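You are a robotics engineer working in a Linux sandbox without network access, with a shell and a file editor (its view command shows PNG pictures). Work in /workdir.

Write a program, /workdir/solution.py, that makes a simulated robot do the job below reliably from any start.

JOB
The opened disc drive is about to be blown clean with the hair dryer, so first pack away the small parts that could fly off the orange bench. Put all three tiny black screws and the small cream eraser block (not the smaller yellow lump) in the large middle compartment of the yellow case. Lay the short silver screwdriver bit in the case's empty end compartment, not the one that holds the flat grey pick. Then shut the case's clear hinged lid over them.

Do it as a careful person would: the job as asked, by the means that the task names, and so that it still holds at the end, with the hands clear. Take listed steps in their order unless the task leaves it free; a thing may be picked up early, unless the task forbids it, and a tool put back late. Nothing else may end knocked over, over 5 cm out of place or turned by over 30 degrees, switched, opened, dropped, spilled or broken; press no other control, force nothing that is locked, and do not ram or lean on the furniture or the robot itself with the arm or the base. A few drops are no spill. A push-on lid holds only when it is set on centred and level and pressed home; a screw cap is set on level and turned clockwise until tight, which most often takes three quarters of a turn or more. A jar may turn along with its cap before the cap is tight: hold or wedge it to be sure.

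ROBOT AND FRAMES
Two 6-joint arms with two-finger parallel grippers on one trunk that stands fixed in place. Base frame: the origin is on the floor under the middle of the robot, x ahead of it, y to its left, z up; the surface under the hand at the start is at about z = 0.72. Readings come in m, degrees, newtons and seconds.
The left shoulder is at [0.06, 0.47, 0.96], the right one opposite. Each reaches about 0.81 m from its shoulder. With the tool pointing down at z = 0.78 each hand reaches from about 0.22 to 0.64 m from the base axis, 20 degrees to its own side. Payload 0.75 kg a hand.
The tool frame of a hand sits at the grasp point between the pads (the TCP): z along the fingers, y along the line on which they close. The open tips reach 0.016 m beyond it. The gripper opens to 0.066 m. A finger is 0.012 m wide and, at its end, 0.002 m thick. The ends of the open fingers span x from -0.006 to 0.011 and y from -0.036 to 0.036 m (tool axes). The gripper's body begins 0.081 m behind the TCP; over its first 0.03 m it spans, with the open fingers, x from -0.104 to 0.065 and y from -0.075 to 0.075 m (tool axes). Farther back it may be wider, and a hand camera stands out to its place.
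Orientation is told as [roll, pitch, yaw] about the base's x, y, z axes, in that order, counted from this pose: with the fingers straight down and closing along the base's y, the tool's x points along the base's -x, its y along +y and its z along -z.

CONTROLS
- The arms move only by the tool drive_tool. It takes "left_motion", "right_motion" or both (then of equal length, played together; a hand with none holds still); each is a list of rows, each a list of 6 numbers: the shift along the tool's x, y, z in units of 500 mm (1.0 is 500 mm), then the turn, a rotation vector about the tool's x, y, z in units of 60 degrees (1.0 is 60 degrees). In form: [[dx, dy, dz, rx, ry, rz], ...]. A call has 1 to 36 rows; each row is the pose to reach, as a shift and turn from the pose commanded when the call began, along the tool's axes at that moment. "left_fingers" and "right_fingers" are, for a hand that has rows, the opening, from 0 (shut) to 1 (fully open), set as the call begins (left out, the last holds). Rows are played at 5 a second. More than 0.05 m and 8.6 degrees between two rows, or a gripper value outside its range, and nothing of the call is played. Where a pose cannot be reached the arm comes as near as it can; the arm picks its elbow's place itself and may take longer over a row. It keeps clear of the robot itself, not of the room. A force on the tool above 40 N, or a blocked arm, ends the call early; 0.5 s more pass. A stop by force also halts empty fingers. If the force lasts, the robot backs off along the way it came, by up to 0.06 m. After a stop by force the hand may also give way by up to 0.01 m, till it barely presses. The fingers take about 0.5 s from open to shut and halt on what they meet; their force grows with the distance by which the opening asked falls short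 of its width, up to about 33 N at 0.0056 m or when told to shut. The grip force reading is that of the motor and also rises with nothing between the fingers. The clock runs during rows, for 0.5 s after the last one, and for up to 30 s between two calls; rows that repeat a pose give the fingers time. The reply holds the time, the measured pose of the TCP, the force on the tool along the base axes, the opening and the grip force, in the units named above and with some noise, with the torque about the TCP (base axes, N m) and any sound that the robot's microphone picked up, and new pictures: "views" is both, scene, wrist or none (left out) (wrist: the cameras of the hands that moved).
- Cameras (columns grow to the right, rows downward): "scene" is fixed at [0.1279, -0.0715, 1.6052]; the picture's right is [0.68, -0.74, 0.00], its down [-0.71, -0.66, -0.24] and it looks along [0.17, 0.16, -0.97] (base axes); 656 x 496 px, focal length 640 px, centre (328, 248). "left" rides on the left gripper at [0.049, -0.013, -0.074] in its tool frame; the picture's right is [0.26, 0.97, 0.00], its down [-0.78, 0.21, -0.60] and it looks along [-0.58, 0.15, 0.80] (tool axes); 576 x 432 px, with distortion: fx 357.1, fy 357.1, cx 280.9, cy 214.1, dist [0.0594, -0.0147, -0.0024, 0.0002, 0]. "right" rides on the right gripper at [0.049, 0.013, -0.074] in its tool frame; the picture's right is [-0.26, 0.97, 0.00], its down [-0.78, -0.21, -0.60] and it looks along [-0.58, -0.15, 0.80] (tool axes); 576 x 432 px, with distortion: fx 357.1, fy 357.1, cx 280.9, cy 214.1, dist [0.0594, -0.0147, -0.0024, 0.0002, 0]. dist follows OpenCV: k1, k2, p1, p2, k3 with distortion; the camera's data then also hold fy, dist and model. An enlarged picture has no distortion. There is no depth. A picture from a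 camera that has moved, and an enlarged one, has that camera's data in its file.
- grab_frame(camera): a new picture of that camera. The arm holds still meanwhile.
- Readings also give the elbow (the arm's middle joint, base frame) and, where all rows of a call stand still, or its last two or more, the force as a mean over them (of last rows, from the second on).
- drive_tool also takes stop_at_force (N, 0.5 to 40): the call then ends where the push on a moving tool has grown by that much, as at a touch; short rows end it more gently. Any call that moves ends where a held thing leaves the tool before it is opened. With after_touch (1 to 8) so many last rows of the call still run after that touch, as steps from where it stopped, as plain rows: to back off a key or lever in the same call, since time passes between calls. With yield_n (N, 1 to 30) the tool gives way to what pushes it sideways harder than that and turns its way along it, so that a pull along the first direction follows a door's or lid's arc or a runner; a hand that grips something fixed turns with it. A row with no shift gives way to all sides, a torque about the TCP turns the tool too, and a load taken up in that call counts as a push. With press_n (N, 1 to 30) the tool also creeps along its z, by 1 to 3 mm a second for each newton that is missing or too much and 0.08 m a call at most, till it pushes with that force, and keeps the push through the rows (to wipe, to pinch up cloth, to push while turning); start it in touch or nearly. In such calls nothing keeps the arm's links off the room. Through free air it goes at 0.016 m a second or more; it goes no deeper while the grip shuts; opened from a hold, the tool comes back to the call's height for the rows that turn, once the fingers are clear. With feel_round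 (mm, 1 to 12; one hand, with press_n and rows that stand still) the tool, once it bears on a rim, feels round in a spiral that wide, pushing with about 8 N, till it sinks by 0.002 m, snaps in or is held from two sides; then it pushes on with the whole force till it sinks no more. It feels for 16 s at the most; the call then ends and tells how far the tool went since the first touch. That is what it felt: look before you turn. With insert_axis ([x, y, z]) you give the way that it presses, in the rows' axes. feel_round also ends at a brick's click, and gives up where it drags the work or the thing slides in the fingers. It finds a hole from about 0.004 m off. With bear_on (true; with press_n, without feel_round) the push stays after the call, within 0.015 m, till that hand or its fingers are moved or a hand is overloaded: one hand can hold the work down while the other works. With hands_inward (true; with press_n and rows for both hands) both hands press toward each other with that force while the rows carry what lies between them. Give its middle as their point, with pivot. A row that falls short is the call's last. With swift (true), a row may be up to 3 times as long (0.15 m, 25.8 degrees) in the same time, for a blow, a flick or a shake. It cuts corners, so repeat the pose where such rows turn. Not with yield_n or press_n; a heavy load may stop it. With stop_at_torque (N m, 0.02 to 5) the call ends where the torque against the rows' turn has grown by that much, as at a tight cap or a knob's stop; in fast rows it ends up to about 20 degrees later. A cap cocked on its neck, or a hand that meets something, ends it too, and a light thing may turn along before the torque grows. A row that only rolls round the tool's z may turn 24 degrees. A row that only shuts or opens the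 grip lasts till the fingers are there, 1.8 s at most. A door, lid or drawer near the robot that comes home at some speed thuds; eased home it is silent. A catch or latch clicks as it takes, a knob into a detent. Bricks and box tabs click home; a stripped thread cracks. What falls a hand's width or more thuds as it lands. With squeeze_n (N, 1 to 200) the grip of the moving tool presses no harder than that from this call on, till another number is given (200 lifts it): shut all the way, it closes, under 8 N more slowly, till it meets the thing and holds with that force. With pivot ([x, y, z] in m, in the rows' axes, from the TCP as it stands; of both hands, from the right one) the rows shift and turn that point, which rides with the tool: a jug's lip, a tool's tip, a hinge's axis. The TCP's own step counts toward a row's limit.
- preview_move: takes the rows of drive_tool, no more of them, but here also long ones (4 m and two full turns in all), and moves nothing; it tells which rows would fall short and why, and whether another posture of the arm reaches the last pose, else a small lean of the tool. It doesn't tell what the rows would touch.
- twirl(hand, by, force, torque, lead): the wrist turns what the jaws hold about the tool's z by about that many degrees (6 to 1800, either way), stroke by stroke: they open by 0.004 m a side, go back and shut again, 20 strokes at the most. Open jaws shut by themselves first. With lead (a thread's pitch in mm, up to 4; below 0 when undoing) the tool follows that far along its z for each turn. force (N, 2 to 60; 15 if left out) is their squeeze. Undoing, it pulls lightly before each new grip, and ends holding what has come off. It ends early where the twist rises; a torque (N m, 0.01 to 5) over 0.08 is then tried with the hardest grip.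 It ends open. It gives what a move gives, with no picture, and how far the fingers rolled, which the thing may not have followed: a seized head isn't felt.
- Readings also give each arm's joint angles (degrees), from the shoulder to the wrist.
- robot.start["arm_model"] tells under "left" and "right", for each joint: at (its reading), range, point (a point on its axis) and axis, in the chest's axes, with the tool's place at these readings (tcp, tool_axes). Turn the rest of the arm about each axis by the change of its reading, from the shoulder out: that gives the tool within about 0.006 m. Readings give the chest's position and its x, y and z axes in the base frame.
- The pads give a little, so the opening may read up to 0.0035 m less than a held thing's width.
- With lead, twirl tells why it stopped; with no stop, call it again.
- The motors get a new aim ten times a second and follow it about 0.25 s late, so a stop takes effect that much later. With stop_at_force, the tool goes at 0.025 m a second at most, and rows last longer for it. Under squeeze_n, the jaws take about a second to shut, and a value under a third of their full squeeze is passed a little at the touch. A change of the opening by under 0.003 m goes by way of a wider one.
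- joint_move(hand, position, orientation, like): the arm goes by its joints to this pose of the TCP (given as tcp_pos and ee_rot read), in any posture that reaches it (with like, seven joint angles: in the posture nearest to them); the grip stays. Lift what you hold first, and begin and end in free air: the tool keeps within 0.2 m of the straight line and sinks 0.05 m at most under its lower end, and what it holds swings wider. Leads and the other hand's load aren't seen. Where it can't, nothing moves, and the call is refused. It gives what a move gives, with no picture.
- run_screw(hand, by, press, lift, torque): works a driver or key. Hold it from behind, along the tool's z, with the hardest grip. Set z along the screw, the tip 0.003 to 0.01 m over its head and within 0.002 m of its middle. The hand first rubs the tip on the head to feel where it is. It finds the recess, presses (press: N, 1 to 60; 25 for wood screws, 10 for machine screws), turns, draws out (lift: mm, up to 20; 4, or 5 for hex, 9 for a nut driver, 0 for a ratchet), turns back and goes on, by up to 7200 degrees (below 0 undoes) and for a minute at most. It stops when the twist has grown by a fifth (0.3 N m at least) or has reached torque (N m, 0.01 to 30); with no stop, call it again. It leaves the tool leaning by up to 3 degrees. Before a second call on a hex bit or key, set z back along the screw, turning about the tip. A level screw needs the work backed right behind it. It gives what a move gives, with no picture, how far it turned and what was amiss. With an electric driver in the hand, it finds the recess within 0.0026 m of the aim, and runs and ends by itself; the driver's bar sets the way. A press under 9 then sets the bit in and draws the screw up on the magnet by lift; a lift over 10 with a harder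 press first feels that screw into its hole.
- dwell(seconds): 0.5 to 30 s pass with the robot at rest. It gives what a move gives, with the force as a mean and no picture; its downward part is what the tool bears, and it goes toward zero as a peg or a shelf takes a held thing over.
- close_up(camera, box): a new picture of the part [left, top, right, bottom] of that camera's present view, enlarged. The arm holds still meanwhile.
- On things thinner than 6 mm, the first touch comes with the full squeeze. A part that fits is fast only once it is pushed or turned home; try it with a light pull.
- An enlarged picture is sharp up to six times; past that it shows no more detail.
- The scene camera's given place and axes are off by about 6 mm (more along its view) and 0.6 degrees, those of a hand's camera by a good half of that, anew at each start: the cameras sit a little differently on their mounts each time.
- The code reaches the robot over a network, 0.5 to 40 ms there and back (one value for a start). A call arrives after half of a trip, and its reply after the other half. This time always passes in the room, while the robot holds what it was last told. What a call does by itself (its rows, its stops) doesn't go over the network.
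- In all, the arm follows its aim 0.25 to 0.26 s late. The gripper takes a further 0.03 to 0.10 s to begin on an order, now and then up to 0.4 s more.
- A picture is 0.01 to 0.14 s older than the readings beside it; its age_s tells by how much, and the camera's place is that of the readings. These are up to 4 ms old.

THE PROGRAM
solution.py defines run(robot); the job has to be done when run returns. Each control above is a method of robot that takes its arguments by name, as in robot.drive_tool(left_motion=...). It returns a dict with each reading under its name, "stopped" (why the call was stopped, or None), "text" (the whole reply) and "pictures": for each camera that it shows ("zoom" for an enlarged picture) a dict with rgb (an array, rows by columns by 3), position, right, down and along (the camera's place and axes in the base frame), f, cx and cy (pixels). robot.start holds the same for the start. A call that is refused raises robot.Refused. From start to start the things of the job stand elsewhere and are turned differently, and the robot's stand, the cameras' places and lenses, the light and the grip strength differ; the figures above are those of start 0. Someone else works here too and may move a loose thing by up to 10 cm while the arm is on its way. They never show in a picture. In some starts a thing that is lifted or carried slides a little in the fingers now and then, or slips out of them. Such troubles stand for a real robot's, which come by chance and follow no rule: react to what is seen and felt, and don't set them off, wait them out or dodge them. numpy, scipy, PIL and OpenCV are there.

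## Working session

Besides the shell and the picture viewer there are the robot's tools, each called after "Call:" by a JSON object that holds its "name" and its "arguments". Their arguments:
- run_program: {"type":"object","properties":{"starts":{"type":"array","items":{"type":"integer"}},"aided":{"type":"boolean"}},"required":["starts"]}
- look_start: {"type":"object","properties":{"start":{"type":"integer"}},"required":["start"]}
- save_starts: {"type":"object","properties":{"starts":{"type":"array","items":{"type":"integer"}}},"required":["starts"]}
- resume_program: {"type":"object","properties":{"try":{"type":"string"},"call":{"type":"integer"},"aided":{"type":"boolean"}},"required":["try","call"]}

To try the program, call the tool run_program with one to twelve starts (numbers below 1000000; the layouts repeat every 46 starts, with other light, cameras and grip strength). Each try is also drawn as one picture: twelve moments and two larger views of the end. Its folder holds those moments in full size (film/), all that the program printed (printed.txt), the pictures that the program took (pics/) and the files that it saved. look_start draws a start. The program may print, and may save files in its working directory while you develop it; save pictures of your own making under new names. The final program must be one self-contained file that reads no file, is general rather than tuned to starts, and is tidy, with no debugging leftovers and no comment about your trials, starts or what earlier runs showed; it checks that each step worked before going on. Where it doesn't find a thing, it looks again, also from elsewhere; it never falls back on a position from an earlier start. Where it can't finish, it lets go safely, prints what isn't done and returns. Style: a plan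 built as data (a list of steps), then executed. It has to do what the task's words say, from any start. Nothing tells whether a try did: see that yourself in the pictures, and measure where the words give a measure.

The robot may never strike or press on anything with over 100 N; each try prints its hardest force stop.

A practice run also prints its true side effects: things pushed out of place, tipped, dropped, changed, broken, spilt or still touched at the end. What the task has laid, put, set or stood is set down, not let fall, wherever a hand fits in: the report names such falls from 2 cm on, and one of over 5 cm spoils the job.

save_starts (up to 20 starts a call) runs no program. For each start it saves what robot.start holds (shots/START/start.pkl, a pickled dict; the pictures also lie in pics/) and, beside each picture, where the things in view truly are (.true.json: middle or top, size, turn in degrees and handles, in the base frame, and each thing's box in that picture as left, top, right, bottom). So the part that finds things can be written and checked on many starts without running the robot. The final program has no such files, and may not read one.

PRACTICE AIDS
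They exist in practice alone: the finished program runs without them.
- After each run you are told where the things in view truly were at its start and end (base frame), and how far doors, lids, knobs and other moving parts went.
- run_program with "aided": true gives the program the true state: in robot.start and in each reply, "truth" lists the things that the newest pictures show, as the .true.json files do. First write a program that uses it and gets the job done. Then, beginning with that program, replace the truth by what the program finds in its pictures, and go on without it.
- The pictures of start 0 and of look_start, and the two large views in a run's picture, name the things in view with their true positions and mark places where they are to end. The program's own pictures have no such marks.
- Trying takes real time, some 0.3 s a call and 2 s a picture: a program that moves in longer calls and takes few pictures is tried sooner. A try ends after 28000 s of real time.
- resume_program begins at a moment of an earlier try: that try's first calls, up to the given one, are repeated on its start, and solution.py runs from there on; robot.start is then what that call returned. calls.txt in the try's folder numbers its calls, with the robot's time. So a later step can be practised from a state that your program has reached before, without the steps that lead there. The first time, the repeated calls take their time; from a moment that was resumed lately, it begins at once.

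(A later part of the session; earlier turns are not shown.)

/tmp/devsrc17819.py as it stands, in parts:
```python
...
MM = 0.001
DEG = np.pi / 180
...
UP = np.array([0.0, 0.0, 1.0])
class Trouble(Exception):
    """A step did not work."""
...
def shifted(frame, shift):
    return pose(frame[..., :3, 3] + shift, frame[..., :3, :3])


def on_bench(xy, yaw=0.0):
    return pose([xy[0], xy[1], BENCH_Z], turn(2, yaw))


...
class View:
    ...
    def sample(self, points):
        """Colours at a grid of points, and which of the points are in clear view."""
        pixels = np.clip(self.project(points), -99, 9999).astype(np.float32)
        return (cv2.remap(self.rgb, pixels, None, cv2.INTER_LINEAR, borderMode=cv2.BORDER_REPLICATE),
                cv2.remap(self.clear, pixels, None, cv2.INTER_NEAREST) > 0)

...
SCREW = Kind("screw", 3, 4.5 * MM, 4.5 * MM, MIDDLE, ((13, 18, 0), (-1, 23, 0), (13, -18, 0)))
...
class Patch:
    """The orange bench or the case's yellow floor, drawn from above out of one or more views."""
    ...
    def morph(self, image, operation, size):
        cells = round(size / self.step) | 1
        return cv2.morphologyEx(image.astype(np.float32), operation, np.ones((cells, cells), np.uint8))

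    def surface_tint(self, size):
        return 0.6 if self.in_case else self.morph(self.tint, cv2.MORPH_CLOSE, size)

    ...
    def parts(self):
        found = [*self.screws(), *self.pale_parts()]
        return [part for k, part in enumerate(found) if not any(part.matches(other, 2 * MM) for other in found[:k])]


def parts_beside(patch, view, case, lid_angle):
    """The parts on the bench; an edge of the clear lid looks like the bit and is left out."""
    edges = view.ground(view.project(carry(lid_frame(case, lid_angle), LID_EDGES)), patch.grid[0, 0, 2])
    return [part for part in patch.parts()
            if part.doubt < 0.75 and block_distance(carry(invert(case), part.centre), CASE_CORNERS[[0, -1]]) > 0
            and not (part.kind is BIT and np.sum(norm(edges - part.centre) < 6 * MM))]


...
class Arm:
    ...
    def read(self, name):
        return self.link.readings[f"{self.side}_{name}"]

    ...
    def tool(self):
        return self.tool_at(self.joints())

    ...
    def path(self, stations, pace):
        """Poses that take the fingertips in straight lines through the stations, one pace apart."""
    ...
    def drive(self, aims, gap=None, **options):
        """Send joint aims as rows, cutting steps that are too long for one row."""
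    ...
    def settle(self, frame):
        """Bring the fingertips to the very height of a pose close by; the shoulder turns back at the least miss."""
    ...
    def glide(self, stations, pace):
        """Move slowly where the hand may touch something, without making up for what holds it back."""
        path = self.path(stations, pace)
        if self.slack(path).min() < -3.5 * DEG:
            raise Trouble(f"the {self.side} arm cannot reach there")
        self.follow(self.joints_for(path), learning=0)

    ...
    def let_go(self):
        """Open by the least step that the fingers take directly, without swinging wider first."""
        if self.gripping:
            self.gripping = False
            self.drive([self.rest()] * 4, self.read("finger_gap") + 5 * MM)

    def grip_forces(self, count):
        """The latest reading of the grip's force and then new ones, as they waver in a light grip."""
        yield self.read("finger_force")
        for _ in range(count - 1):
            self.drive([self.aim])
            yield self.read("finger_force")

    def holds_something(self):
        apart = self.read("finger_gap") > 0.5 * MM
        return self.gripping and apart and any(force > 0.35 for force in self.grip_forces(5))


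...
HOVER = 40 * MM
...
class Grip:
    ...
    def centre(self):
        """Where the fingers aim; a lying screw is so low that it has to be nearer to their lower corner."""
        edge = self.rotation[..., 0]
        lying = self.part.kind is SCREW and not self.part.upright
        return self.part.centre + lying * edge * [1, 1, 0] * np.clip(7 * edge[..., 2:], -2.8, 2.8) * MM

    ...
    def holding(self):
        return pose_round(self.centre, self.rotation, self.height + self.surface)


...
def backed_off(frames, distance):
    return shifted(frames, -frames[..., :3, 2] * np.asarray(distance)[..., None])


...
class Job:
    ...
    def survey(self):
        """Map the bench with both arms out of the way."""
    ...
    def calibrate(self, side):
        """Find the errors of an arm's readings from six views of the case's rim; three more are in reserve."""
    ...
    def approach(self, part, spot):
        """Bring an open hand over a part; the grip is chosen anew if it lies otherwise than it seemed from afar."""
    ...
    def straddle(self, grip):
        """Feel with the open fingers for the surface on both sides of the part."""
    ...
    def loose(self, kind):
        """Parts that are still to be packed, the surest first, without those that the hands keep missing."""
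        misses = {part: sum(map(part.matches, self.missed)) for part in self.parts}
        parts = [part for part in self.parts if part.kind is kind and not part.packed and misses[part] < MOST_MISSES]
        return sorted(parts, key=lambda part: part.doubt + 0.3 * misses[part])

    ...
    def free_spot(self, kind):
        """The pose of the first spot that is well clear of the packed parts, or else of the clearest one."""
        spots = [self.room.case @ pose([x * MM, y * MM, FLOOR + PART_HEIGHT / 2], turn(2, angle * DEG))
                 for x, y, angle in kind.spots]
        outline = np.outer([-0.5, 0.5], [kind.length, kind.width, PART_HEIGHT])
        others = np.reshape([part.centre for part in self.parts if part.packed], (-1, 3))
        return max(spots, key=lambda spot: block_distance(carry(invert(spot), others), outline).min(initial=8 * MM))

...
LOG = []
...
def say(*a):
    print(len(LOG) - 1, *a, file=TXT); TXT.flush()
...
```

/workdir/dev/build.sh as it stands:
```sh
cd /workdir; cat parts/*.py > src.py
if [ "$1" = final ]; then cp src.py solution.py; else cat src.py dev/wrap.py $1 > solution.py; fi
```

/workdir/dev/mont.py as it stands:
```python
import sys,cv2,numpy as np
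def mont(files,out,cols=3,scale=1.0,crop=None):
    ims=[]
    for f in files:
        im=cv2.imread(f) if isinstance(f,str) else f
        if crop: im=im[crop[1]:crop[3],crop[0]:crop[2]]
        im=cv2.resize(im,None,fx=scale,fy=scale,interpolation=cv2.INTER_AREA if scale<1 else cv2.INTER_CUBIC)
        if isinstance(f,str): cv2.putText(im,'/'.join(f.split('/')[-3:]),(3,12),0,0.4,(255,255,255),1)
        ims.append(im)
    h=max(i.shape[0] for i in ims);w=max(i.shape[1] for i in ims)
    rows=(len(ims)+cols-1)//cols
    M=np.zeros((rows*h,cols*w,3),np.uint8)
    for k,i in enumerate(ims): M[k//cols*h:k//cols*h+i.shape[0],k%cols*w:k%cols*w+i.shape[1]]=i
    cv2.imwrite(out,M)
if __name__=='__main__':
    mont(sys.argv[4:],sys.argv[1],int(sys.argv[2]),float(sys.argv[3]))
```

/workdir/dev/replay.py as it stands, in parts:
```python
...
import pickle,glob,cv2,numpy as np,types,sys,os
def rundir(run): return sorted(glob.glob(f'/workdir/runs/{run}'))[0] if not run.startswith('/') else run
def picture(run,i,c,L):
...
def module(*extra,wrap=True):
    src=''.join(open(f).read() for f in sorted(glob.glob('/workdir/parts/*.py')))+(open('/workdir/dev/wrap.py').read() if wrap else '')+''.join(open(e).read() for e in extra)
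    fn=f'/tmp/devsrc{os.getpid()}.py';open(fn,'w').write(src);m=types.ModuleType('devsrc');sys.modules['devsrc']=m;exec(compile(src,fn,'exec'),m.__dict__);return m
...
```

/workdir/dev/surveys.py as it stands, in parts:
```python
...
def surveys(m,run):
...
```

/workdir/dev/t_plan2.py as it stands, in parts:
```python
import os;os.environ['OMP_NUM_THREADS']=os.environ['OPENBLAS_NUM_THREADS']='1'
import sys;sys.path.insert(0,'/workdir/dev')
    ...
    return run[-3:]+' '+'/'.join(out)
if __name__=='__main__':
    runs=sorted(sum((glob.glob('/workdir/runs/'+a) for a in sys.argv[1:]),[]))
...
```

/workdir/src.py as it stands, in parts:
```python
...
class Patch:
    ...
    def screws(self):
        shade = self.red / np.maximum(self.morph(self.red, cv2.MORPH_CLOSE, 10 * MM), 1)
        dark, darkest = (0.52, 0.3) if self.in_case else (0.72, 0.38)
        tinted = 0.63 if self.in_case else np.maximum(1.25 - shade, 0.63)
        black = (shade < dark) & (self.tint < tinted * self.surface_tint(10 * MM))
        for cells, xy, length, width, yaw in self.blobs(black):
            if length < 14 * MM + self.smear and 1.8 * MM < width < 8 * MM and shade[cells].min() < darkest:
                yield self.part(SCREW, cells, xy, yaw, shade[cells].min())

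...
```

View /workdir/view/a.png

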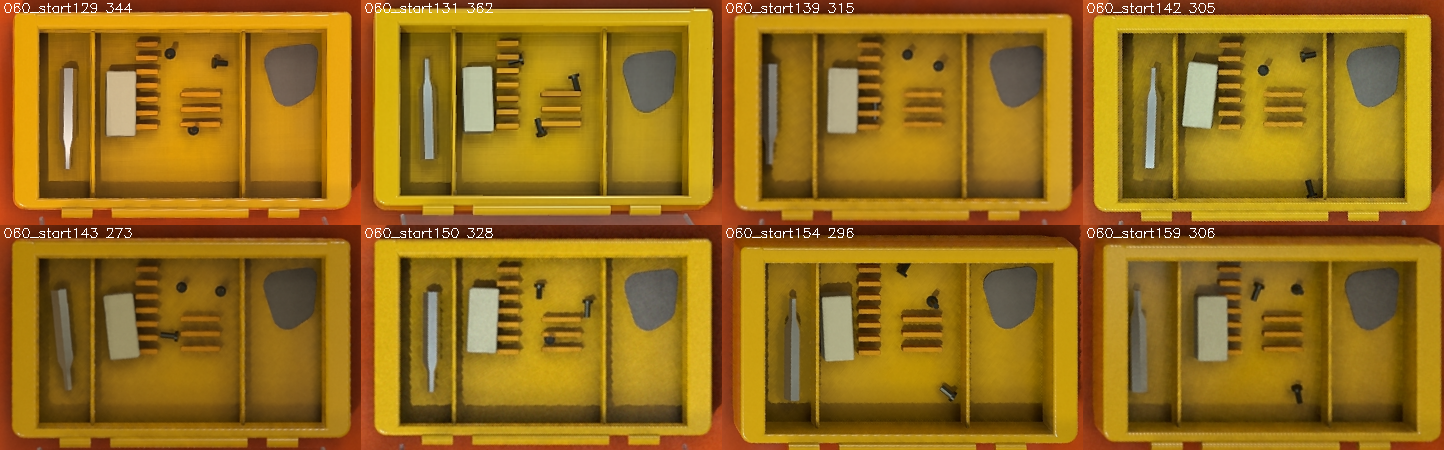

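```bash
cd /workdir; sed -n '/TOPPLED/,$p' runs/060_start129/dev.txt | grep -v "glide\|touch\|case off" | cut -c1-170 | sed -n '1,50p' | grep -v holds; grep -B12 TOPPLED runs/060_start129/dev.txt | grep "survey\|grip" | cut -c1-170; python dev/show.py 060_start129 4 0.6 198 214 230 234
```

```text
97 TOPPLED
97 grip screw [ 512.5 -304. ] right [315.   0.   0.] t 0.6
100   seen screw [ 0.09 -0.77] 0.0 up 0.91
162 survey [492.41 -69.3 ] 0.1 lid 111 s(670,-212|0.36) s(491,186|0.30) b(484,-447|0.37) b(535,-447|0.36) e(447,52|0.05) b(355,82|0.02) s+(15,19|1.26)
162 grip screw [491.56 186.51] left [345.   0.   0.] t 1.4
165   seen screw [ 2.59 -1.49] 12.9  0.88
165 grip screw [494.15 185.01] left [0. 0. 0.] t 1.7
169   seen screw [0.47 0.5 ] 0.0  0.88
195 survey [492.4  -69.33] 0.0 lid 111 s(670,-212|0.37) b(484,-447|0.37) b(535,-447|0.36) e(447,52|0.05) b(355,82|0.02) s+(4,-7|1.25) s+(15,20|1.26)
195 grip screw [ 670.01 -212.64] right [225.  25.   0.] t 0.6
198 TROUBLE the screw is not where it was seen
211 survey [492.41 -69.34] 0.0 lid 111 s(670,-212|0.37) b(484,-447|0.37) b(535,-447|0.36) e(447,52|0.05) b(355,82|0.02) s+(4,-7|1.25) s+(15,19|1.26)
211 grip screw [ 670.  -212.5] right [210. -25.   0.] t 0.6
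214   seen screw [-7.21 -3.32] -60.0  0.75
214 grip screw [ 662.79 -215.82] right [45. 40.  0.] t 0.5
214 TROUBLE the right hand has no free way
227 survey [492.39 -69.34] 0.0 lid 111 s(670,-212|0.37) b(484,-447|0.37) b(535,-447|0.36) e(447,52|0.05) b(355,82|0.02) s+(4,-7|1.25) s+(15,20|1.26)
227 grip screw [ 670.  -212.5] right [210. -25.   0.] t 0.5
230   seen screw [-7.46 -3.11] -60.0  0.78
230 grip screw [ 662.54 -215.61] right [270. -20.   0.] t 0.6
234 TROUBLE the screw is not where it was seen
247 survey [492.4  -69.37] 0.0 lid 111 s(670,-212|0.37) b(535,-447|0.36) e(447,52|0.05) b(355,82|0.02) s+(4,-7|1.25) s+(15,20|1.26)
249   handlook right [492.4  -69.37] s(670,-212|0.37) b(535,-447|0.36) e(447,52|0.05) b(355,82|0.02) s+(4,-7|1.25) s+(15,20|1.26)
251   handlook right [492.4  -69.37] s(670,-212|0.37) b(535,-447|0.36) e(447,52|0.05) b(355,82|0.02) s+(4,-7|1.25) s+(15,20|1.26) s(497,31|0.18)
251 grip screw [497.52  31.09] left [210. -15.   0.] t 1.5
255   seen screw [2.13 1.37] 16.8  0.91
255 grip screw [499.66  32.46] left [ 0. 10.  0.] t 1.7
259   seen screw [-0.01  2.58] 0.0  0.91
286 survey [492.39 -69.3 ] 0.1 lid 111 s(670,-212|0.37) b(484,-447|0.37) b(535,-447|0.36) e(447,52|0.05) b(355,82|0.02) s+(4,-7|1.25) s+(15,20|1.26) s+(-5,23|1.24)
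286 grip eraser [447.22  52.25] right [180.  25.  -5.] t 3.5
289   seen eraser [ 0.3  -0.32] -0.3  
315 survey [492.4  -69.35] 0.0 lid 111 s(670,-212|0.36) b(484,-447|0.37) b(535,-447|0.36) b(355,82|0.02) s+(4,-7|1.25) s+(15,20|1.26) s+(-5,23|1.24) e+(-24,3|1.02)
315 grip bit [355.1   82.03] right [  0. -15.  -5.] t 2.1
318   seen bit [1.45 1.  ] -0.0  
344 survey [490.22 -69.32] 0.1 lid 111 s(670,-212|0.36) b(484,-447|0.37) b(535,-447|0.36) s+(5,-7|1.25) s+(15,20|1.26) s+(-4,23|1.24) b+(-44,-2|1.03) e+(-23,3|1.02)
344 lid right [-0.7  -0.7  -0.09  0.06  0.06 -1.  ] t 0.7
348    !! None ['heard: click']
362 survey [490.1  -69.32] 0.1 lid 0 s(670,-212|0.37) b(484,-447|0.37) b(535,-447|0.36) s+(5,-7|1.29) s+(-4,23|1.29) b+(-45,-2|1.03) e+(-23,3|1.02)
43 grip screw [496.   36.5] right [120.  30.   0.] t 0.9
56 grip screw [ 512.5  -311.75] right [315.   0.   0.] t 0.6
68 grip screw [485.75 184.75] left [210.   0.   0.] t 0.9
97 survey [492.4  -69.32] 0.1 lid 111 s(512,-304|0.24) s(670,-212|0.36) s(491,186|0.30) b(484,-447|0.37) b(535,-447|0.36) e(447,52|0.05) b(355,82|0.02)
4
```

View /workdir/view/a.png

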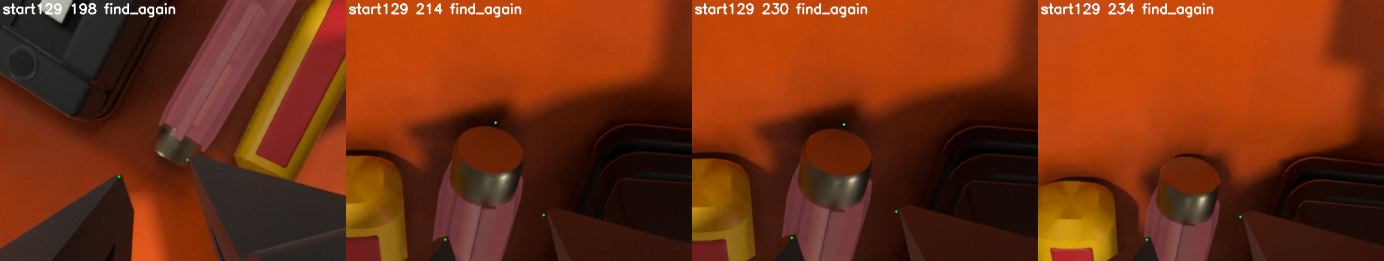

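```bash
cd /workdir; cat runs/04[0-6]*/dev.txt runs/05*/dev.txt runs/060*/dev.txt | grep "seen screw" | awk '{u=($(NF-1)=="up")?"up":"ly"; printf "%s %.2f\n",u,int($NF*20)/20}' | sort | uniq -c | xargs; grep "seen screw" runs/05*/dev.txt runs/060*/dev.txt | awk '$NF<0.8' | cut -c1-100; cat dev/surveys.py; python - <<'EOF'
import sys;sys.path.insert(0,'/workdir/dev')
from replay import *
from surveys import surveys
from mont import mont
m=module(wrap=False);MM=m.MM
run=rundir('060_start129')
for i,case,V,by in surveys(m,run):
    if 150<i<200:
        p=m.Patch(V[3:],m.on_bench((.499,.032)),.04,.04,.5*MM)
        print(i,[(q.kind.name,q.centre,q.doubt) for q in p.parts()])
        rgb=None
        for v in V[3:]:
            r,c=v.sample(p.grid)
            rgb=r if rgb is None else np.where(c[...,None],r,rgb)
        shade=p.red/np.maximum(p.morph(p.red,cv2.MORPH_CLOSE,10*MM),1)
        tinted=np.maximum(1.25-shade,.63);black=(shade<.72)&(p.tint<tinted*p.surface_tint(10*MM))
        print(shade[70:90,70:90].min())
        ims=[rgb[...,::-1].astype(np.uint8),cv2.cvtColor((black*255).astype(np.uint8),8),cv2.cvtColor((p.bare*255).astype(np.uint8),8)]
        mont([cv2.resize(a,None,fx=2,fy=2) for a in ims],'/workdir/view/a.png',3,1);break
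EOF
```

```text
1 ly 0.65 1 ly 0.70 6 ly 0.75 34 ly 0.80 105 ly 0.85 116 ly 0.90 3 up 0.65 1 up 0.70 6 up 0.75 37 up 0.80 89 up 0.85 915 up 0.90 435 up 0.95
runs/050_start129/dev.txt:307   seen screw [-7.42 -3.78] -60.0  0.75
runs/053_start149/dev.txt:957   seen screw [-4.65  1.12] -80.0  0.66
runs/056_start139/dev.txt:998   seen screw [1.52 0.01] 0.0  0.79
runs/056_start143/dev.txt:1210   seen screw [-1.52 -2.05] 0.0 up 0.79
runs/056_start143/dev.txt:1659   seen screw [-2.75 -2.8 ] 0.0 up 0.77
runs/057_start117/dev.txt:1438   seen screw [ 0.2 -0.9] 0.0 up 0.79
runs/057_start117/dev.txt:1648   seen screw [-3.28 -3.32] 0.0 up 0.78
runs/057_start117/dev.txt:1684   seen screw [-0.57  0.66] 0.0 up 0.79
runs/057_start149/dev.txt:988   seen screw [-0.02 -2.17] 0.0 up 0.75
runs/057_start149/dev.txt:1010   seen screw [-0.81 -0.67] 0.0 up 0.68
runs/057_start149/dev.txt:1191   seen screw [ 0.91 -0.64] 0.0 up 0.67
runs/057_start149/dev.txt:1331   seen screw [1.06 0.48] 0.0 up 0.72
runs/057_start149/dev.txt:1494   seen screw [1.09 0.97] 0.0 up 0.68
runs/058_start129/dev.txt:299   seen screw [-6.81 -2.01] -60.0  0.79
runs/060_start129/dev.txt:214   seen screw [-7.21 -3.32] -60.0  0.75
runs/060_start129/dev.txt:230   seen screw [-7.46 -3.11] -60.0  0.78
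"""surveys(run) yields (index, case, views, whole) of each logged survey"""
from replay import *
def surveys(m,run):
    L=load(run);views=[]
    for i,e in enumerate(L):
        x=e[3]
        if 'camera' in x and 'tool' not in x:
            if e[0]=='grab_frame': views=[]
            views.append(i)
        if 'fix' in x:
            V=[]
            for k in views:
                p=picture(run,k,next(iter(L[k][2]['pictures'])),L);V.append(m.View(p,x['fix']@m.camera_of(p)))
            yield i,x['case'],V,[L[k][3].get('by') for k in views]
162 []
0.41553396
```

View /workdir/view/a.png

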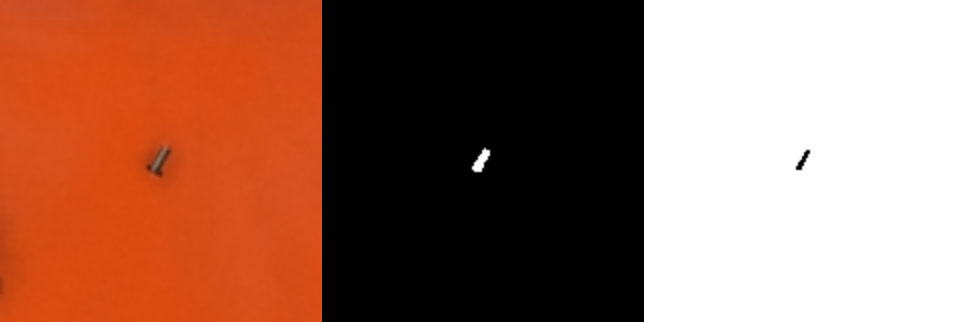

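```bash
cd /workdir; cat > dev/t_dark.py <<'EOF'
import os;os.environ['OMP_NUM_THREADS']=os.environ['OPENBLAS_NUM_THREADS']='1'
import sys;sys.path.insert(0,'/workdir/dev')
from replay import *
from surveys import surveys
import multiprocessing as mp
src=''.join(open(f).read() for f in sorted(glob.glob('/workdir/parts/*.py'))).replace('(0.72, 0.38)','(0.72, 0.55)')
m=types.ModuleType('x');sys.modules['x']=m;exec(src,m.__dict__);MM=m.MM
def one(run):
    out=[]
    try:
      for n,(i,case,V,by) in enumerate(surveys(m,run)):
        if n not in (0,3,6) and '058' not in run: continue
        patch=m.Patch(V[3:],m.on_bench(m.WORK_MIDDLE),*m.WORK_HALF,.5*MM)
        shade=patch.red/np.maximum(patch.morph(patch.red,cv2.MORPH_CLOSE,10*MM),1)
        for p in m.parts_beside(patch,V[0],case,110*m.DEG):
            if p.kind is m.SCREW:
                c,r=np.rint((p.centre[:2]-patch.grid[0,0,:2])/patch.step).astype(int);s=shade[max(r-8,0):r+9,max(c-8,0):c+9].min()
                if s>.38: out.append(f"{os.path.basename(run)[:3]}/{run[-3:]}:({p.centre[0]/MM:.0f},{p.centre[1]/MM:.0f}) {s:.2f}/{p.doubt:.2f}")
    except Exception as e: pass
    return out
if __name__=='__main__':
    runs=sorted(sum((glob.glob('/workdir/runs/'+a) for a in sys.argv[1:]),[]))
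    R=sum(mp.Pool(4).map(one,runs),[]);print(len(runs),len(R));print('; '.join(sorted(R,key=lambda s:s[-4:])[:45]))
EOF
python dev/t_dark.py '04[56]*' '058*' '059*' '060*'
```

```text
50 291
045/132:(663,-205) 0.38/0.38; 045/137:(281,102) 0.38/0.38; 046/146:(275,-53) 0.38/0.38; 058/146:(275,-53) 0.38/0.38; 058/146:(275,-53) 0.38/0.38; 045/132:(663,-206) 0.39/0.39; 058/146:(275,-53) 0.39/0.39; 059/153:(231,39) 0.39/0.39; 059/153:(230,39) 0.39/0.39; 045/137:(281,-55) 0.40/0.40; 059/153:(231,39) 0.40/0.40; 045/137:(281,-55) 0.41/0.41; 060/129:(499,32) 0.41/0.41; 045/137:(281,-55) 0.42/0.42; 046/146:(275,-210) 0.42/0.42; 058/146:(276,-210) 0.42/0.42; 058/146:(274,104) 0.42/0.42; 060/129:(499,32) 0.42/0.42; 046/146:(274,104) 0.43/0.43; 058/146:(274,104) 0.43/0.43; 058/146:(274,104) 0.43/0.43; 058/146:(274,104) 0.43/0.43; 046/146:(274,104) 0.44/0.44; 046/146:(274,104) 0.44/0.44; 058/146:(274,104) 0.44/0.44; 058/146:(274,104) 0.44/0.44; 058/146:(274,104) 0.44/0.44; 058/146:(274,104) 0.44/0.44; 058/146:(274,104) 0.44/0.44; 058/146:(274,104) 0.45/0.45; 058/146:(274,104) 0.45/0.45; 058/146:(274,104) 0.45/0.45; 046/149:(669,-221) 0.47/0.47; 059/151:(557,-214) 0.45/0.47; 059/151:(557,-214) 0.44/0.47; 059/151:(558,-213) 0.45/0.47; 045/124:(569,-227) 0.47/0.48; 046/149:(669,-221) 0.48/0.48; 058/129:(671,-219) 0.48/0.48; 060/129:(671,-219) 0.48/0.48; 045/124:(569,-227) 0.46/0.49; 045/124:(569,-227) 0.48/0.49; 045/129:(671,-219) 0.49/0.49; 045/129:(671,-219) 0.49/0.49; 045/129:(671,-219) 0.49/0.49
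```

```bash
cd /workdir; cat > dev/g24.py <<'EOF'

def close(arm, variant):
    arm.gripping = True
    d = lambda gap, rows, **k: arm.drive([arm.aim] * rows, gap * MM, **k)
    if variant == 'B': d(1.35, 5, squeeze_n=200)
    if variant == 'C':
        for g in (6.5, 5): d(g, 2, squeeze_n=200); d(g + 6, 1)
        d(2.7, 4, squeeze_n=200)
    if variant == 'D':
        for g in np.interp(range(14), (0, 2, 4, 13), (6.5, 4.7, 3.9, 2.7)):
            d(g, 2, squeeze_n=200)
            if arm.read('finger_gap') < 4.15 * MM and all(f > 1.6 for f in arm.grip_forces(2)): return
            d(g + 6, 1)
        raise Trouble('nothing')
def trial(robot):
    job = Job(robot); job.survey(); job.calibrate('left'); job.calibrate('right')
    rng = np.random.default_rng(int(abs(job.room.case[0, 3]) * 1e6))
    part = None
    for n in range(130):
        if len(LOG) > CALLS: break
        try:
            if part is None or n % 7 == 0:
                if n: job.survey()
                ps = sorted((p for p in job.loose(SCREW) if p.doubt < .36 and not p.in_case), key=lambda p: p.centre[1])
                if not ps: break
                part = ps[n // 7 % len(ps)]
            job.tried = job.tried[-1:] if rng.random() < .3 else []
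            try: grip = job.approach(part, job.free_spot(SCREW))
            except Trouble: job.missed += [part] * 2; raise
            arm = grip.arm; part = grip.part
            job.straddle(grip)
            k = len(LOG) - 1; why = ''; after = None; ok = False
            if part.upright:
                f = shifted(grip.holding(), UP * 2.8 * MM); arm.settle(f)
                arm.glide([shifted(f, f[:3, 1] * 14 * MM)], 14 * MM)
            else:
                rd = lambda: (round(arm.read('finger_gap') / MM, 1), round(arm.read('finger_force'), 1))
                variant = str(rng.choice(list('BCD')))
                try:
                    close(arm, variant)
                    here = grip.holding(); arm.glide([backed_off(here, 15 * MM)], 6 * MM); after = rd(); ok = arm.holds_something()
                    if ok: arm.glide([shifted(here, UP * 3 * MM)], 3 * MM)
                except Trouble as t: why = 'left' if 'held' in str(t) else 'nothing' if 'nothing' in str(t) else str(t)[50:]
                seq = [(round(e[1][arm.side + '_fingers'] * 66, 2), round(e[2][arm.side + '_finger_gap'] / MM, 1), round(e[2][arm.side + '_finger_force'], 1)) for e in LOG[k + 1:] if 'squeeze_n' in e[1]]
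                say('TRY', repr(dict(k=k, v=variant, ok=bool(ok), up=part.upright, pitch=round(grip.pitch / DEG), roll=round(grip.roll / DEG), across=round(grip.across / DEG), xy=(part.centre[:2] / MM).round(1).tolist(), side=arm.side, seq=seq, why=why, after=after)))
                arm.let_go()
            arm.glide([backed_off(arm.tool(), HOVER)], 10 * MM)
            if not ok: part = None
        except Trouble:
            part = None
            for a in job.arms.values():
                with suppress(Trouble): a.let_go()
CALLS = 1500
EOF
bash dev/build.sh dev/g24.py
```

```text
(no output)
```

Call:
{"name": "run_program", "arguments": {"starts": [131,140,142,143,147,156], "aided": true}}

```text
start 131: the program ran to its end; ended at 2185 s after 1550 calls; force stops 0; side effects: none; picture: runs/061_start131/film.png
truly, at the start (base frame, m): laptop screw middle [0.399, 0.147, 0.723], turned 73.0 degrees; screw case middle well top [0.493, -0.033, 0.723], turned -45.0 degrees; eraser middle [0.332, 0.103, 0.723], turned -135.0 degrees; driver bit middle [0.338, -0.061, 0.723], turned -95.0 degrees; screw case near well top [0.463, -0.062, 0.723], turned -45.0 degrees; clear case lid middle [0.535, -0.068, 0.774], turned to 110.0 degrees (shut 0.0, open 180.0); screw case middle [0.495, -0.028, 0.729], turned -45.0 degrees; red meter plug middle [0.343, 0.366, 0.758], turned -57.0 degrees; prying pick middle [0.515, 0.013, 0.724], turned -45.0 degrees; test lead middle [0.305, 0.341, 0.73]; zero knob middle [0.386, 0.398, 0.755], turned to -0.0 degrees (shut -90.0, open 90.0); laser sled middle [0.6, 0.298, 0.76], slid to 0.0 (shut 0.0, open 0.016); near memory clip middle [0.64, 0.162, 0.748], turned to 0.0 degrees (shut 0.0, open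 4.0); range dial middle [0.343, 0.417, 0.756], turned to -0.0 degrees (shut 0.0, open 330.0); drive spindle middle [0.638, 0.289, 0.76], turned to -0.0 degrees (shut 0.0, open 360.0); disc tray middle [0.628, 0.304, 0.756], slid to 0.0 (shut 0.0, open 0.095)
truly, at the end (base frame, m): laptop screw middle [0.405, 0.157, 0.722], turned -34.0 degrees; screw case middle well top [0.493, -0.033, 0.723], turned -45.0 degrees; laptop screw middle [0.291, 0.006, 0.722], turned -29.0 degrees; driver bit middle [0.338, -0.061, 0.723], turned -95.0 degrees; screw case near well top [0.463, -0.062, 0.723], turned -45.0 degrees; clear case lid middle [0.535, -0.068, 0.774], turned to 110.0 degrees (shut 0.0, open 180.0); screw case middle [0.495, -0.028, 0.729], turned -45.0 degrees; range dial middle [0.343, 0.417, 0.756], turned to -0.0 degrees (shut 0.0, open 330.0); prying pick middle [0.515, 0.013, 0.724], turned -45.0 degrees; red meter plug middle [0.343, 0.366, 0.758], turned -57.0 degrees; test lead middle [0.349, 0.439, 0.748]; zero knob middle [0.386, 0.398, 0.755], turned to -0.0 degrees (shut -90.0, open 90.0); multimeter middle [0.375, 0.436, 0.737], turned -57.0 degrees; test lead middle [0.305, 0.341, 0.73]; network plug middle [0.28, 0.36, 0.724], turned -92.0 degrees; white network cable middle [0.223, 0.481, 0.736]
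truly, parts that move: clear case lid turns from 0 (shut) to 180 (open) degrees: 110 at the start, 110 to 110 on the way, 110 at the end; zero knob turns from -90 (shut) to 90 (open) degrees: -0 at the start, -0 to -0 on the way, -0 at the end; laser sled slides from 0 (shut) to 16 (open) mm: 0 at the start, 0 to 0 on the way, 0 at the end; near memory clip turns from 0 (shut) to 4 (open) degrees: 0 at the start, 0 to 0 on the way, 0 at the end; range dial turns from 0 (shut) to 330 (open) degrees: -0 at the start, -0 to -0 on the way, -0 at the end; drive spindle turns from 0 (shut) to 360 (open) degrees: -0 at the start, -0 to -0 on the way, -0 at the end; disc tray slides from 0 (shut) to 95 (open) mm: 0 at the start, 0 to 0 on the way, 0 at the end; black laptop lid turns from 0 (shut) to 125 (open) degrees: -0 at the start, -0 to -0 on the way, -0 at the end

start 140: the program ran to its end; ended at 2131 s after 1514 calls; force stops 1, the hardest at 40 N; side effects: none; picture: runs/061_start140/film.png
truly, at the start (base frame, m): screw case middle well top [0.457, 0.003, 0.723], turned -45.0 degrees; laptop screw middle [0.577, -0.089, 0.723], turned -178.0 degrees; eraser middle [0.351, 0.151, 0.723], turned 111.0 degrees; driver bit middle [0.374, 0.019, 0.723], turned 41.0 degrees; screw case near well top [0.428, -0.027, 0.723], turned -45.0 degrees; clear case lid middle [0.499, -0.032, 0.774], turned to 110.0 degrees (shut 0.0, open 180.0); screw case middle [0.46, 0.007, 0.729], turned -45.0 degrees; red meter plug middle [0.307, 0.401, 0.758], turned -57.0 degrees; test lead middle [0.27, 0.377, 0.73]; zero knob middle [0.351, 0.433, 0.755], turned to -0.0 degrees (shut -90.0, open 90.0); prying pick middle [0.48, 0.049, 0.724],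 turned -45.0 degrees; laser sled middle [0.565, 0.333, 0.76], slid to 0.0 (shut 0.0, open 0.016); range dial middle [0.307, 0.452, 0.756], turned to -0.0 degrees (shut 0.0, open 330.0); network plug middle [0.245, 0.395, 0.724], turned -92.0 degrees; near memory clip middle [0.604, 0.198, 0.748], turned to 0.0 degrees (shut 0.0, open 4.0); drive spindle middle [0.602, 0.324, 0.76], turned to -0.0 degrees (shut 0.0, open 360.0)
truly, at the end (base frame, m): screw case middle well top [0.457, 0.003, 0.723], turned -45.0 degrees; laptop screw middle [0.61, -0.134, 0.722], turned -37.0 degrees; eraser middle [0.355, 0.153, 0.723], turned 115.0 degrees; driver bit middle [0.374, 0.019, 0.723], turned 41.0 degrees; screw case near well top [0.428, -0.027, 0.723], turned -45.0 degrees; clear case lid middle [0.499, -0.032, 0.774], turned to 110.0 degrees (shut 0.0, open 180.0); hair dryer cord middle [0.669, -0.042, 0.726]; screw case middle [0.46, 0.007, 0.729], turned -45.0 degrees; red meter plug middle [0.307, 0.401, 0.758], turned -57.0 degrees; range dial middle [0.307, 0.452, 0.756], turned to -0.0 degrees (shut 0.0, open 330.0); zero knob middle [0.351, 0.433, 0.755], turned to -0.0 degrees (shut -90.0, open 90.0); prying pick middle [0.48, 0.049, 0.724], turned -45.0 degrees; test lead middle [0.313, 0.475, 0.748]; flat screwdriver middle [0.768, 0.103, 0.729], turned 57.0 degrees; mains tester middle [0.73, 0.079, 0.727], turned 50.0 degrees; test lead middle [0.27, 0.377, 0.73]
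truly, parts that move: clear case lid turns from 0 (shut) to 180 (open) degrees: 110 at the start, 110 to 110 on the way, 110 at the end; zero knob turns from -90 (shut) to 90 (open) degrees: -0 at the start, -0 to -0 on the way, -0 at the end; laser sled slides from 0 (shut) to 16 (open) mm: 0 at the start, 0 to 0 on the way, 0 at the end; range dial turns from 0 (shut) to 330 (open) degrees: -0 at the start, -0 to -0 on the way, -0 at the end; near memory clip turns from 0 (shut) to 4 (open) degrees: 0 at the start, 0 to 0 on the way, 0 at the end; drive spindle turns from 0 (shut) to 360 (open) degrees: -0 at the start, -0 to -0 on the way, -0 at the end; black laptop lid turns from 0 (shut) to 125 (open) degrees: -0 at the start, -0 to -0 on the way, -0 at the end; far memory clip turns from 0 (shut) to 4 (open) degrees: 0 at the start, 0 to 0 on the way, 0 at the end

start 142: the program ran to its end; ended at 2188 s after 1504 calls; force stops 2, the hardest at 40 N; side effects: none; picture: runs/061_start142/film.png
truly, at the start (base frame, m): laptop screw middle [0.413, 0.194, 0.723], turned 124.0 degrees; screw case middle well top [0.475, -0.072, 0.723], turned -90.0 degrees; laptop screw middle [0.441, -0.003, 0.723], turned -63.0 degrees; laptop screw middle [0.377, -0.168, 0.723], turned -155.0 degrees; eraser middle [0.486, 0.129, 0.723], turned -120.0 degrees; driver bit middle [0.383, 0.098, 0.723], turned -8.0 degrees; screw case near well top [0.433, -0.072, 0.723], turned -90.0 degrees; clear case lid middle [0.48, -0.126, 0.774], turned to 110.0 degrees (shut 0.0, open 180.0); screw case middle [0.48, -0.07, 0.729], turned -90.0 degrees; prying pick middle [0.524, -0.055, 0.724], turned -90.0 degrees; hair dryer cord middle [0.593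, -0.253, 0.726]; test lead middle [0.607, 0.325, 0.73]; red meter plug middle [0.651, 0.316, 0.758], turned -102.0 degrees; network plug middle [0.603, 0.356, 0.724], turned -137.0 degrees; zero knob middle [0.704, 0.308, 0.755], turned to -0.0 degrees (shut -90.0, open 90.0); range dial middle [0.687, 0.352, 0.756], turned to -0.0 degrees (shut 0.0, open 330.0)
truly, at the end (base frame, m): laptop screw middle [0.417, 0.239, 0.722], turned 12.0 degrees; screw case middle well top [0.475, -0.072, 0.723], turned -90.0 degrees; laptop screw middle [0.45, 0.012, 0.722], turned -83.0 degrees; eraser middle [0.486, 0.129, 0.723], turned -120.0 degrees; driver bit middle [0.383, 0.098, 0.723], turned -8.0 degrees; screw case near well top [0.433, -0.072, 0.723], turned -90.0 degrees; clear case lid middle [0.48, -0.126, 0.774], turned to 110.0 degrees (shut 0.0, open 180.0); test lead middle [0.607, 0.325, 0.73]; network plug middle [0.603, 0.356, 0.724], turned -137.0 degrees; red meter plug middle [0.651, 0.316, 0.758], turned -102.0 degrees; floor fan vanes middle [0.283, -0.664, 0.99], turned to 0.0 degrees (shut 0.0, open 180.0); range dial middle [0.687, 0.352, 0.756], turned to -0.0 degrees (shut 0.0, open 330.0); zero knob middle [0.704, 0.308, 0.755], turned to -0.0 degrees (shut -90.0, open 90.0); black meter plug middle [0.668, 0.396, 0.758], turned -102.0 degrees; prying pick middle [0.524, -0.055, 0.724], turned -90.0 degrees; screw case middle [0.48, -0.07, 0.729], turned -90.0 degrees
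truly, parts that move: clear case lid turns from 0 (shut) to 180 (open) degrees: 110 at the start, 110 to 110 on the way, 110 at the end; zero knob turns from -90 (shut) to 90 (open) degrees: -0 at the start, -0 to -0 on the way, -0 at the end; range dial turns from 0 (shut) to 330 (open) degrees: -0 at the start, -0 to -0 on the way, -0 at the end; black laptop lid turns from 0 (shut) to 125 (open) degrees: -0 at the start, -0 to -0 on the way, -0 at the end; far memory clip turns from 0 (shut) to 4 (open) degrees: 0 at the start, 0 to 0 on the way, 0 at the end; laser sled slides from 0 (shut) to 16 (open) mm: 0 at the start, 0 to 0 on the way, 0 at the end; floor fan vanes turns from 0 (shut) to 180 (open) degrees: 0 at the start, 0 to 0 on the way, 0 at the end

start 143: the program ran to its end; ended at 651 s after 443 calls; force stops 0; side effects: none; picture: runs/061_start143/film.png
truly, at the start (base frame, m): laptop screw middle [0.453, 0.063, 0.723], turned 111.0 degrees; screw case middle well top [0.492, -0.033, 0.723], turned -45.0 degrees; laptop screw middle [0.399, 0.065, 0.723], turned 38.0 degrees; eraser middle [0.447, 0.091, 0.723], turned -136.0 degrees; driver bit middle [0.339, -0.122, 0.723], turned -91.0 degrees; screw case near well top [0.463, -0.062, 0.723], turned -45.0 degrees; clear case lid middle [0.535, -0.068, 0.774], turned to 110.0 degrees (shut 0.0, open 180.0); prying pick middle [0.515, 0.013, 0.724], turned -45.0 degrees; screw case middle [0.495, -0.028, 0.729], turned -45.0 degrees; red meter plug middle [0.343, 0.366, 0.758], turned -57.0 degrees; test lead middle [0.306, 0.341, 0.73]; near memory clip middle [0.64, 0.162, 0.748], turned to 0.0 degrees (shut 0.0, open 4.0); laser sled middle [0.601, 0.297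, 0.76], slid to 0.0 (shut 0.0, open 0.016); zero knob middle [0.386, 0.398, 0.755], turned to -0.0 degrees (shut -90.0, open 90.0); memory module middle [0.659, 0.192, 0.746], turned -40.0 degrees; opened laptop middle [0.647, 0.196, 0.74], turned -40.0 degrees
truly, at the end (base frame, m): laptop screw middle [0.499, 0.097, 0.722], turned 151.0 degrees; screw case middle well top [0.492, -0.033, 0.723], turned -45.0 degrees; laptop screw middle [0.433, 0.07, 0.722], turned 172.0 degrees; eraser middle [0.447, 0.091, 0.723], turned -136.0 degrees; driver bit middle [0.339, -0.122, 0.723], turned -91.0 degrees; screw case near well top [0.463, -0.062, 0.723], turned -45.0 degrees; clear case lid middle [0.535, -0.068, 0.774], turned to 110.0 degrees (shut 0.0, open 180.0); range dial middle [0.343, 0.417, 0.756], turned to -0.0 degrees (shut 0.0, open 330.0); red meter plug middle [0.343, 0.366, 0.758], turned -57.0 degrees; test lead middle [0.349, 0.439, 0.748]; zero knob middle [0.386, 0.398, 0.755], turned to -0.0 degrees (shut -90.0, open 90.0); test lead middle [0.306, 0.341, 0.73]; network plug middle [0.28, 0.36, 0.724], turned -92.0 degrees; multimeter middle [0.375, 0.435, 0.737], turned -57.0 degrees; white network cable middle [0.223, 0.481, 0.736]; white usb lead middle [0.227, 0.481, 0.734]
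truly, parts that move: clear case lid turns from 0 (shut) to 180 (open) degrees: 110 at the start, 110 to 110 on the way, 110 at the end; near memory clip turns from 0 (shut) to 4 (open) degrees: 0 at the start, 0 to 0 on the way, 0 at the end; laser sled slides from 0 (shut) to 16 (open) mm: 0 at the start, 0 to 0 on the way, 0 at the end; zero knob turns from -90 (shut) to 90 (open) degrees: -0 at the start, -0 to -0 on the way, -0 at the end; range dial turns from 0 (shut) to 330 (open) degrees: -0 at the start, -0 to -0 on the way, -0 at the end; black laptop lid turns from 0 (shut) to 125 (open) degrees: -0 at the start, -0 to -0 on the way, -0 at the end; far memory clip turns from 0 (shut) to 4 (open) degrees: 0 at the start, 0 to 0 on the way, 0 at the end

start 147: the program ran to its end; ended at 2215 s after 1506 calls; force stops 0; side effects: none; picture: runs/061_start147/film.png
truly, at the start (base frame, m): screw case middle well top [0.457, 0.002, 0.723], turned -45.0 degrees; laptop screw middle [0.549, -0.141, 0.723], turned -106.0 degrees; eraser middle [0.401, 0.066, 0.723], turned -51.0 degrees; driver bit middle [0.238, 0.115, 0.723], turned 154.0 degrees; screw case near well top [0.428, -0.027, 0.723], turned -45.0 degrees; clear case lid middle [0.499, -0.033, 0.774], turned to 110.0 degrees (shut 0.0, open 180.0); laser sled middle [0.565, 0.333, 0.76], slid to 0.0 (shut 0.0, open 0.016); near memory clip middle [0.604, 0.198, 0.748], turned to 0.0 degrees (shut 0.0, open 4.0); drive spindle middle [0.602, 0.324, 0.76], turned to -0.0 degrees (shut 0.0, open 360.0); prying pick middle [0.48, 0.048, 0.724], turned -45.0 degrees; disc tray middle [0.593, 0.339, 0.756], slid to 0.0 (shut 0.0, open 0.095); memory module middle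 [0.623, 0.227, 0.746], turned -40.0 degrees; disc drive middle [0.603, 0.323, 0.758], turned -56.0 degrees; opened laptop middle [0.612, 0.231, 0.74], turned -40.0 degrees; red meter plug middle [0.307, 0.401, 0.758], turned -57.0 degrees; black laptop lid middle [0.611, 0.23, 0.723], turned to -0.0 degrees (shut 0.0, open 125.0)
truly, at the end (base frame, m): screw case middle well top [0.457, 0.002, 0.723], turned -45.0 degrees; laptop screw middle [0.284, 0.017, 0.722], turned 36.0 degrees; eraser middle [0.401, 0.066, 0.723], turned -51.0 degrees; driver bit middle [0.238, 0.115, 0.723], turned 154.0 degrees; screw case near well top [0.428, -0.027, 0.723], turned -45.0 degrees; clear case lid middle [0.499, -0.033, 0.774], turned to 110.0 degrees (shut 0.0, open 180.0); screw case middle [0.46, 0.007, 0.729], turned -45.0 degrees; prying pick middle [0.48, 0.048, 0.724], turned -45.0 degrees; test lead middle [0.27, 0.377, 0.73]; near memory clip middle [0.604, 0.198, 0.748], turned to 0.0 degrees (shut 0.0, open 4.0); red meter plug middle [0.307, 0.401, 0.758], turned -57.0 degrees; hair dryer cord middle [0.669, -0.042, 0.726]; black laptop lid middle [0.611, 0.23, 0.723], turned to -0.0 degrees (shut 0.0, open 125.0); opened laptop middle [0.612, 0.231, 0.74], turned -40.0 degrees; memory module middle [0.623, 0.227, 0.746], turned -40.0 degrees; laser sled middle [0.565, 0.333, 0.76], slid to 0.0 (shut 0.0, open 0.016)
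truly, parts that move: clear case lid turns from 0 (shut) to 180 (open) degrees: 110 at the start, 110 to 110 on the way, 110 at the end; laser sled slides from 0 (shut) to 16 (open) mm: 0 at the start, 0 to 0 on the way, 0 at the end; near memory clip turns from 0 (shut) to 4 (open) degrees: 0 at the start, 0 to 0 on the way, 0 at the end; drive spindle turns from 0 (shut) to 360 (open) degrees: -0 at the start, -0 to -0 on the way, -0 at the end; disc tray slides from 0 (shut) to 95 (open) mm: 0 at the start, 0 to 0 on the way, 0 at the end; black laptop lid turns from 0 (shut) to 125 (open) degrees: -0 at the start, -0 to -0 on the way, -0 at the end; range dial turns from 0 (shut) to 330 (open) degrees: -0 at the start, -0 to -0 on the way, -0 at the end; zero knob turns from -90 (shut) to 90 (open) degrees: -0 at the start, -0 to -0 on the way, -0 at the end

start 156: the program ran to its end; ended at 2001 s after 1501 calls; force stops 1, the hardest at 40 N; side effects: none; picture: runs/061_start156/film.png
truly, at the start (base frame, m): laptop screw middle [0.436, 0.168, 0.723], turned -3.0 degrees; screw case middle well top [0.375, -0.072, 0.723], turned -90.0 degrees; laptop screw middle [0.446, -0.194, 0.723], turned -179.0 degrees; eraser middle [0.343, 0.014, 0.723], turned -174.0 degrees; driver bit middle [0.407, 0.002, 0.723], turned 135.0 degrees; screw case near well top [0.333, -0.072, 0.723], turned -90.0 degrees; clear case lid middle [0.38, -0.126, 0.774], turned to 110.0 degrees (shut 0.0, open 180.0); screw case middle [0.38, -0.07, 0.729], turned -90.0 degrees; hair dryer cord middle [0.493, -0.253, 0.726]; prying pick middle [0.424, -0.055, 0.724], turned -90.0 degrees; red meter plug middle [0.551, 0.316, 0.758], turned -102.0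 degrees; test lead middle [0.507, 0.325, 0.73]; mains tester middle [0.622, -0.211, 0.727], turned 5.0 degrees; flat screwdriver middle [0.665, -0.221, 0.729], turned 11.0 degrees; zero knob middle [0.604, 0.308, 0.755], turned to -0.0 degrees (shut -90.0, open 90.0); network plug middle [0.503, 0.356, 0.724], turned -137.0 degrees
truly, at the end (base frame, m): laptop screw middle [0.445, 0.188, 0.722], turned 143.0 degrees; screw case middle well top [0.375, -0.072, 0.723], turned -90.0 degrees; eraser middle [0.343, 0.014, 0.723], turned -174.0 degrees; driver bit middle [0.407, 0.002, 0.723], turned 135.0 degrees; screw case near well top [0.333, -0.072, 0.723], turned -90.0 degrees; clear case lid middle [0.38, -0.126, 0.774], turned to 110.0 degrees (shut 0.0, open 180.0); test lead middle [0.507, 0.325, 0.73]; red meter plug middle [0.551, 0.316, 0.758], turned -102.0 degrees; zero knob middle [0.604, 0.308, 0.755], turned to -0.0 degrees (shut -90.0, open 90.0); range dial middle [0.587, 0.352, 0.756], turned to -0.0 degrees (shut 0.0, open 330.0); multimeter middle [0.623, 0.343, 0.737], turned -102.0 degrees; test lead middle [0.607, 0.364, 0.748]; prying pick middle [0.424, -0.055, 0.724], turned -90.0 degrees; laser sled middle [0.685, 0.085, 0.76], slid to 0.0 (shut 0.0, open 0.016); screw case middle [0.38, -0.07, 0.729], turned -90.0 degrees; near memory clip middle [0.617, -0.038, 0.748], turned to 0.0 degrees (shut 0.0, open 4.0)
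truly, parts that move: clear case lid turns from 0 (shut) to 180 (open) degrees: 110 at the start, 110 to 110 on the way, 110 at the end; zero knob turns from -90 (shut) to 90 (open) degrees: -0 at the start, -0 to -0 on the way, -0 at the end; near memory clip turns from 0 (shut) to 4 (open) degrees: 0 at the start, 0 to 0 on the way, 0 at the end; range dial turns from 0 (shut) to 330 (open) degrees: -0 at the start, -0 to -0 on the way, -0 at the end; black laptop lid turns from 0 (shut) to 125 (open) degrees: -0 at the start, -0 to -0 on the way, -0 at the end; far memory clip turns from 0 (shut) to 4 (open) degrees: 0 at the start, 0 to 0 on the way, 0 at the end; laser sled slides from 0 (shut) to 16 (open) mm: 0 at the start, 0 to 0 on the way, 0 at the end; drive spindle turns from 0 (shut) to 360 (open) degrees: -0 at the start, -0 to -0 on the way, -0 at the end
```

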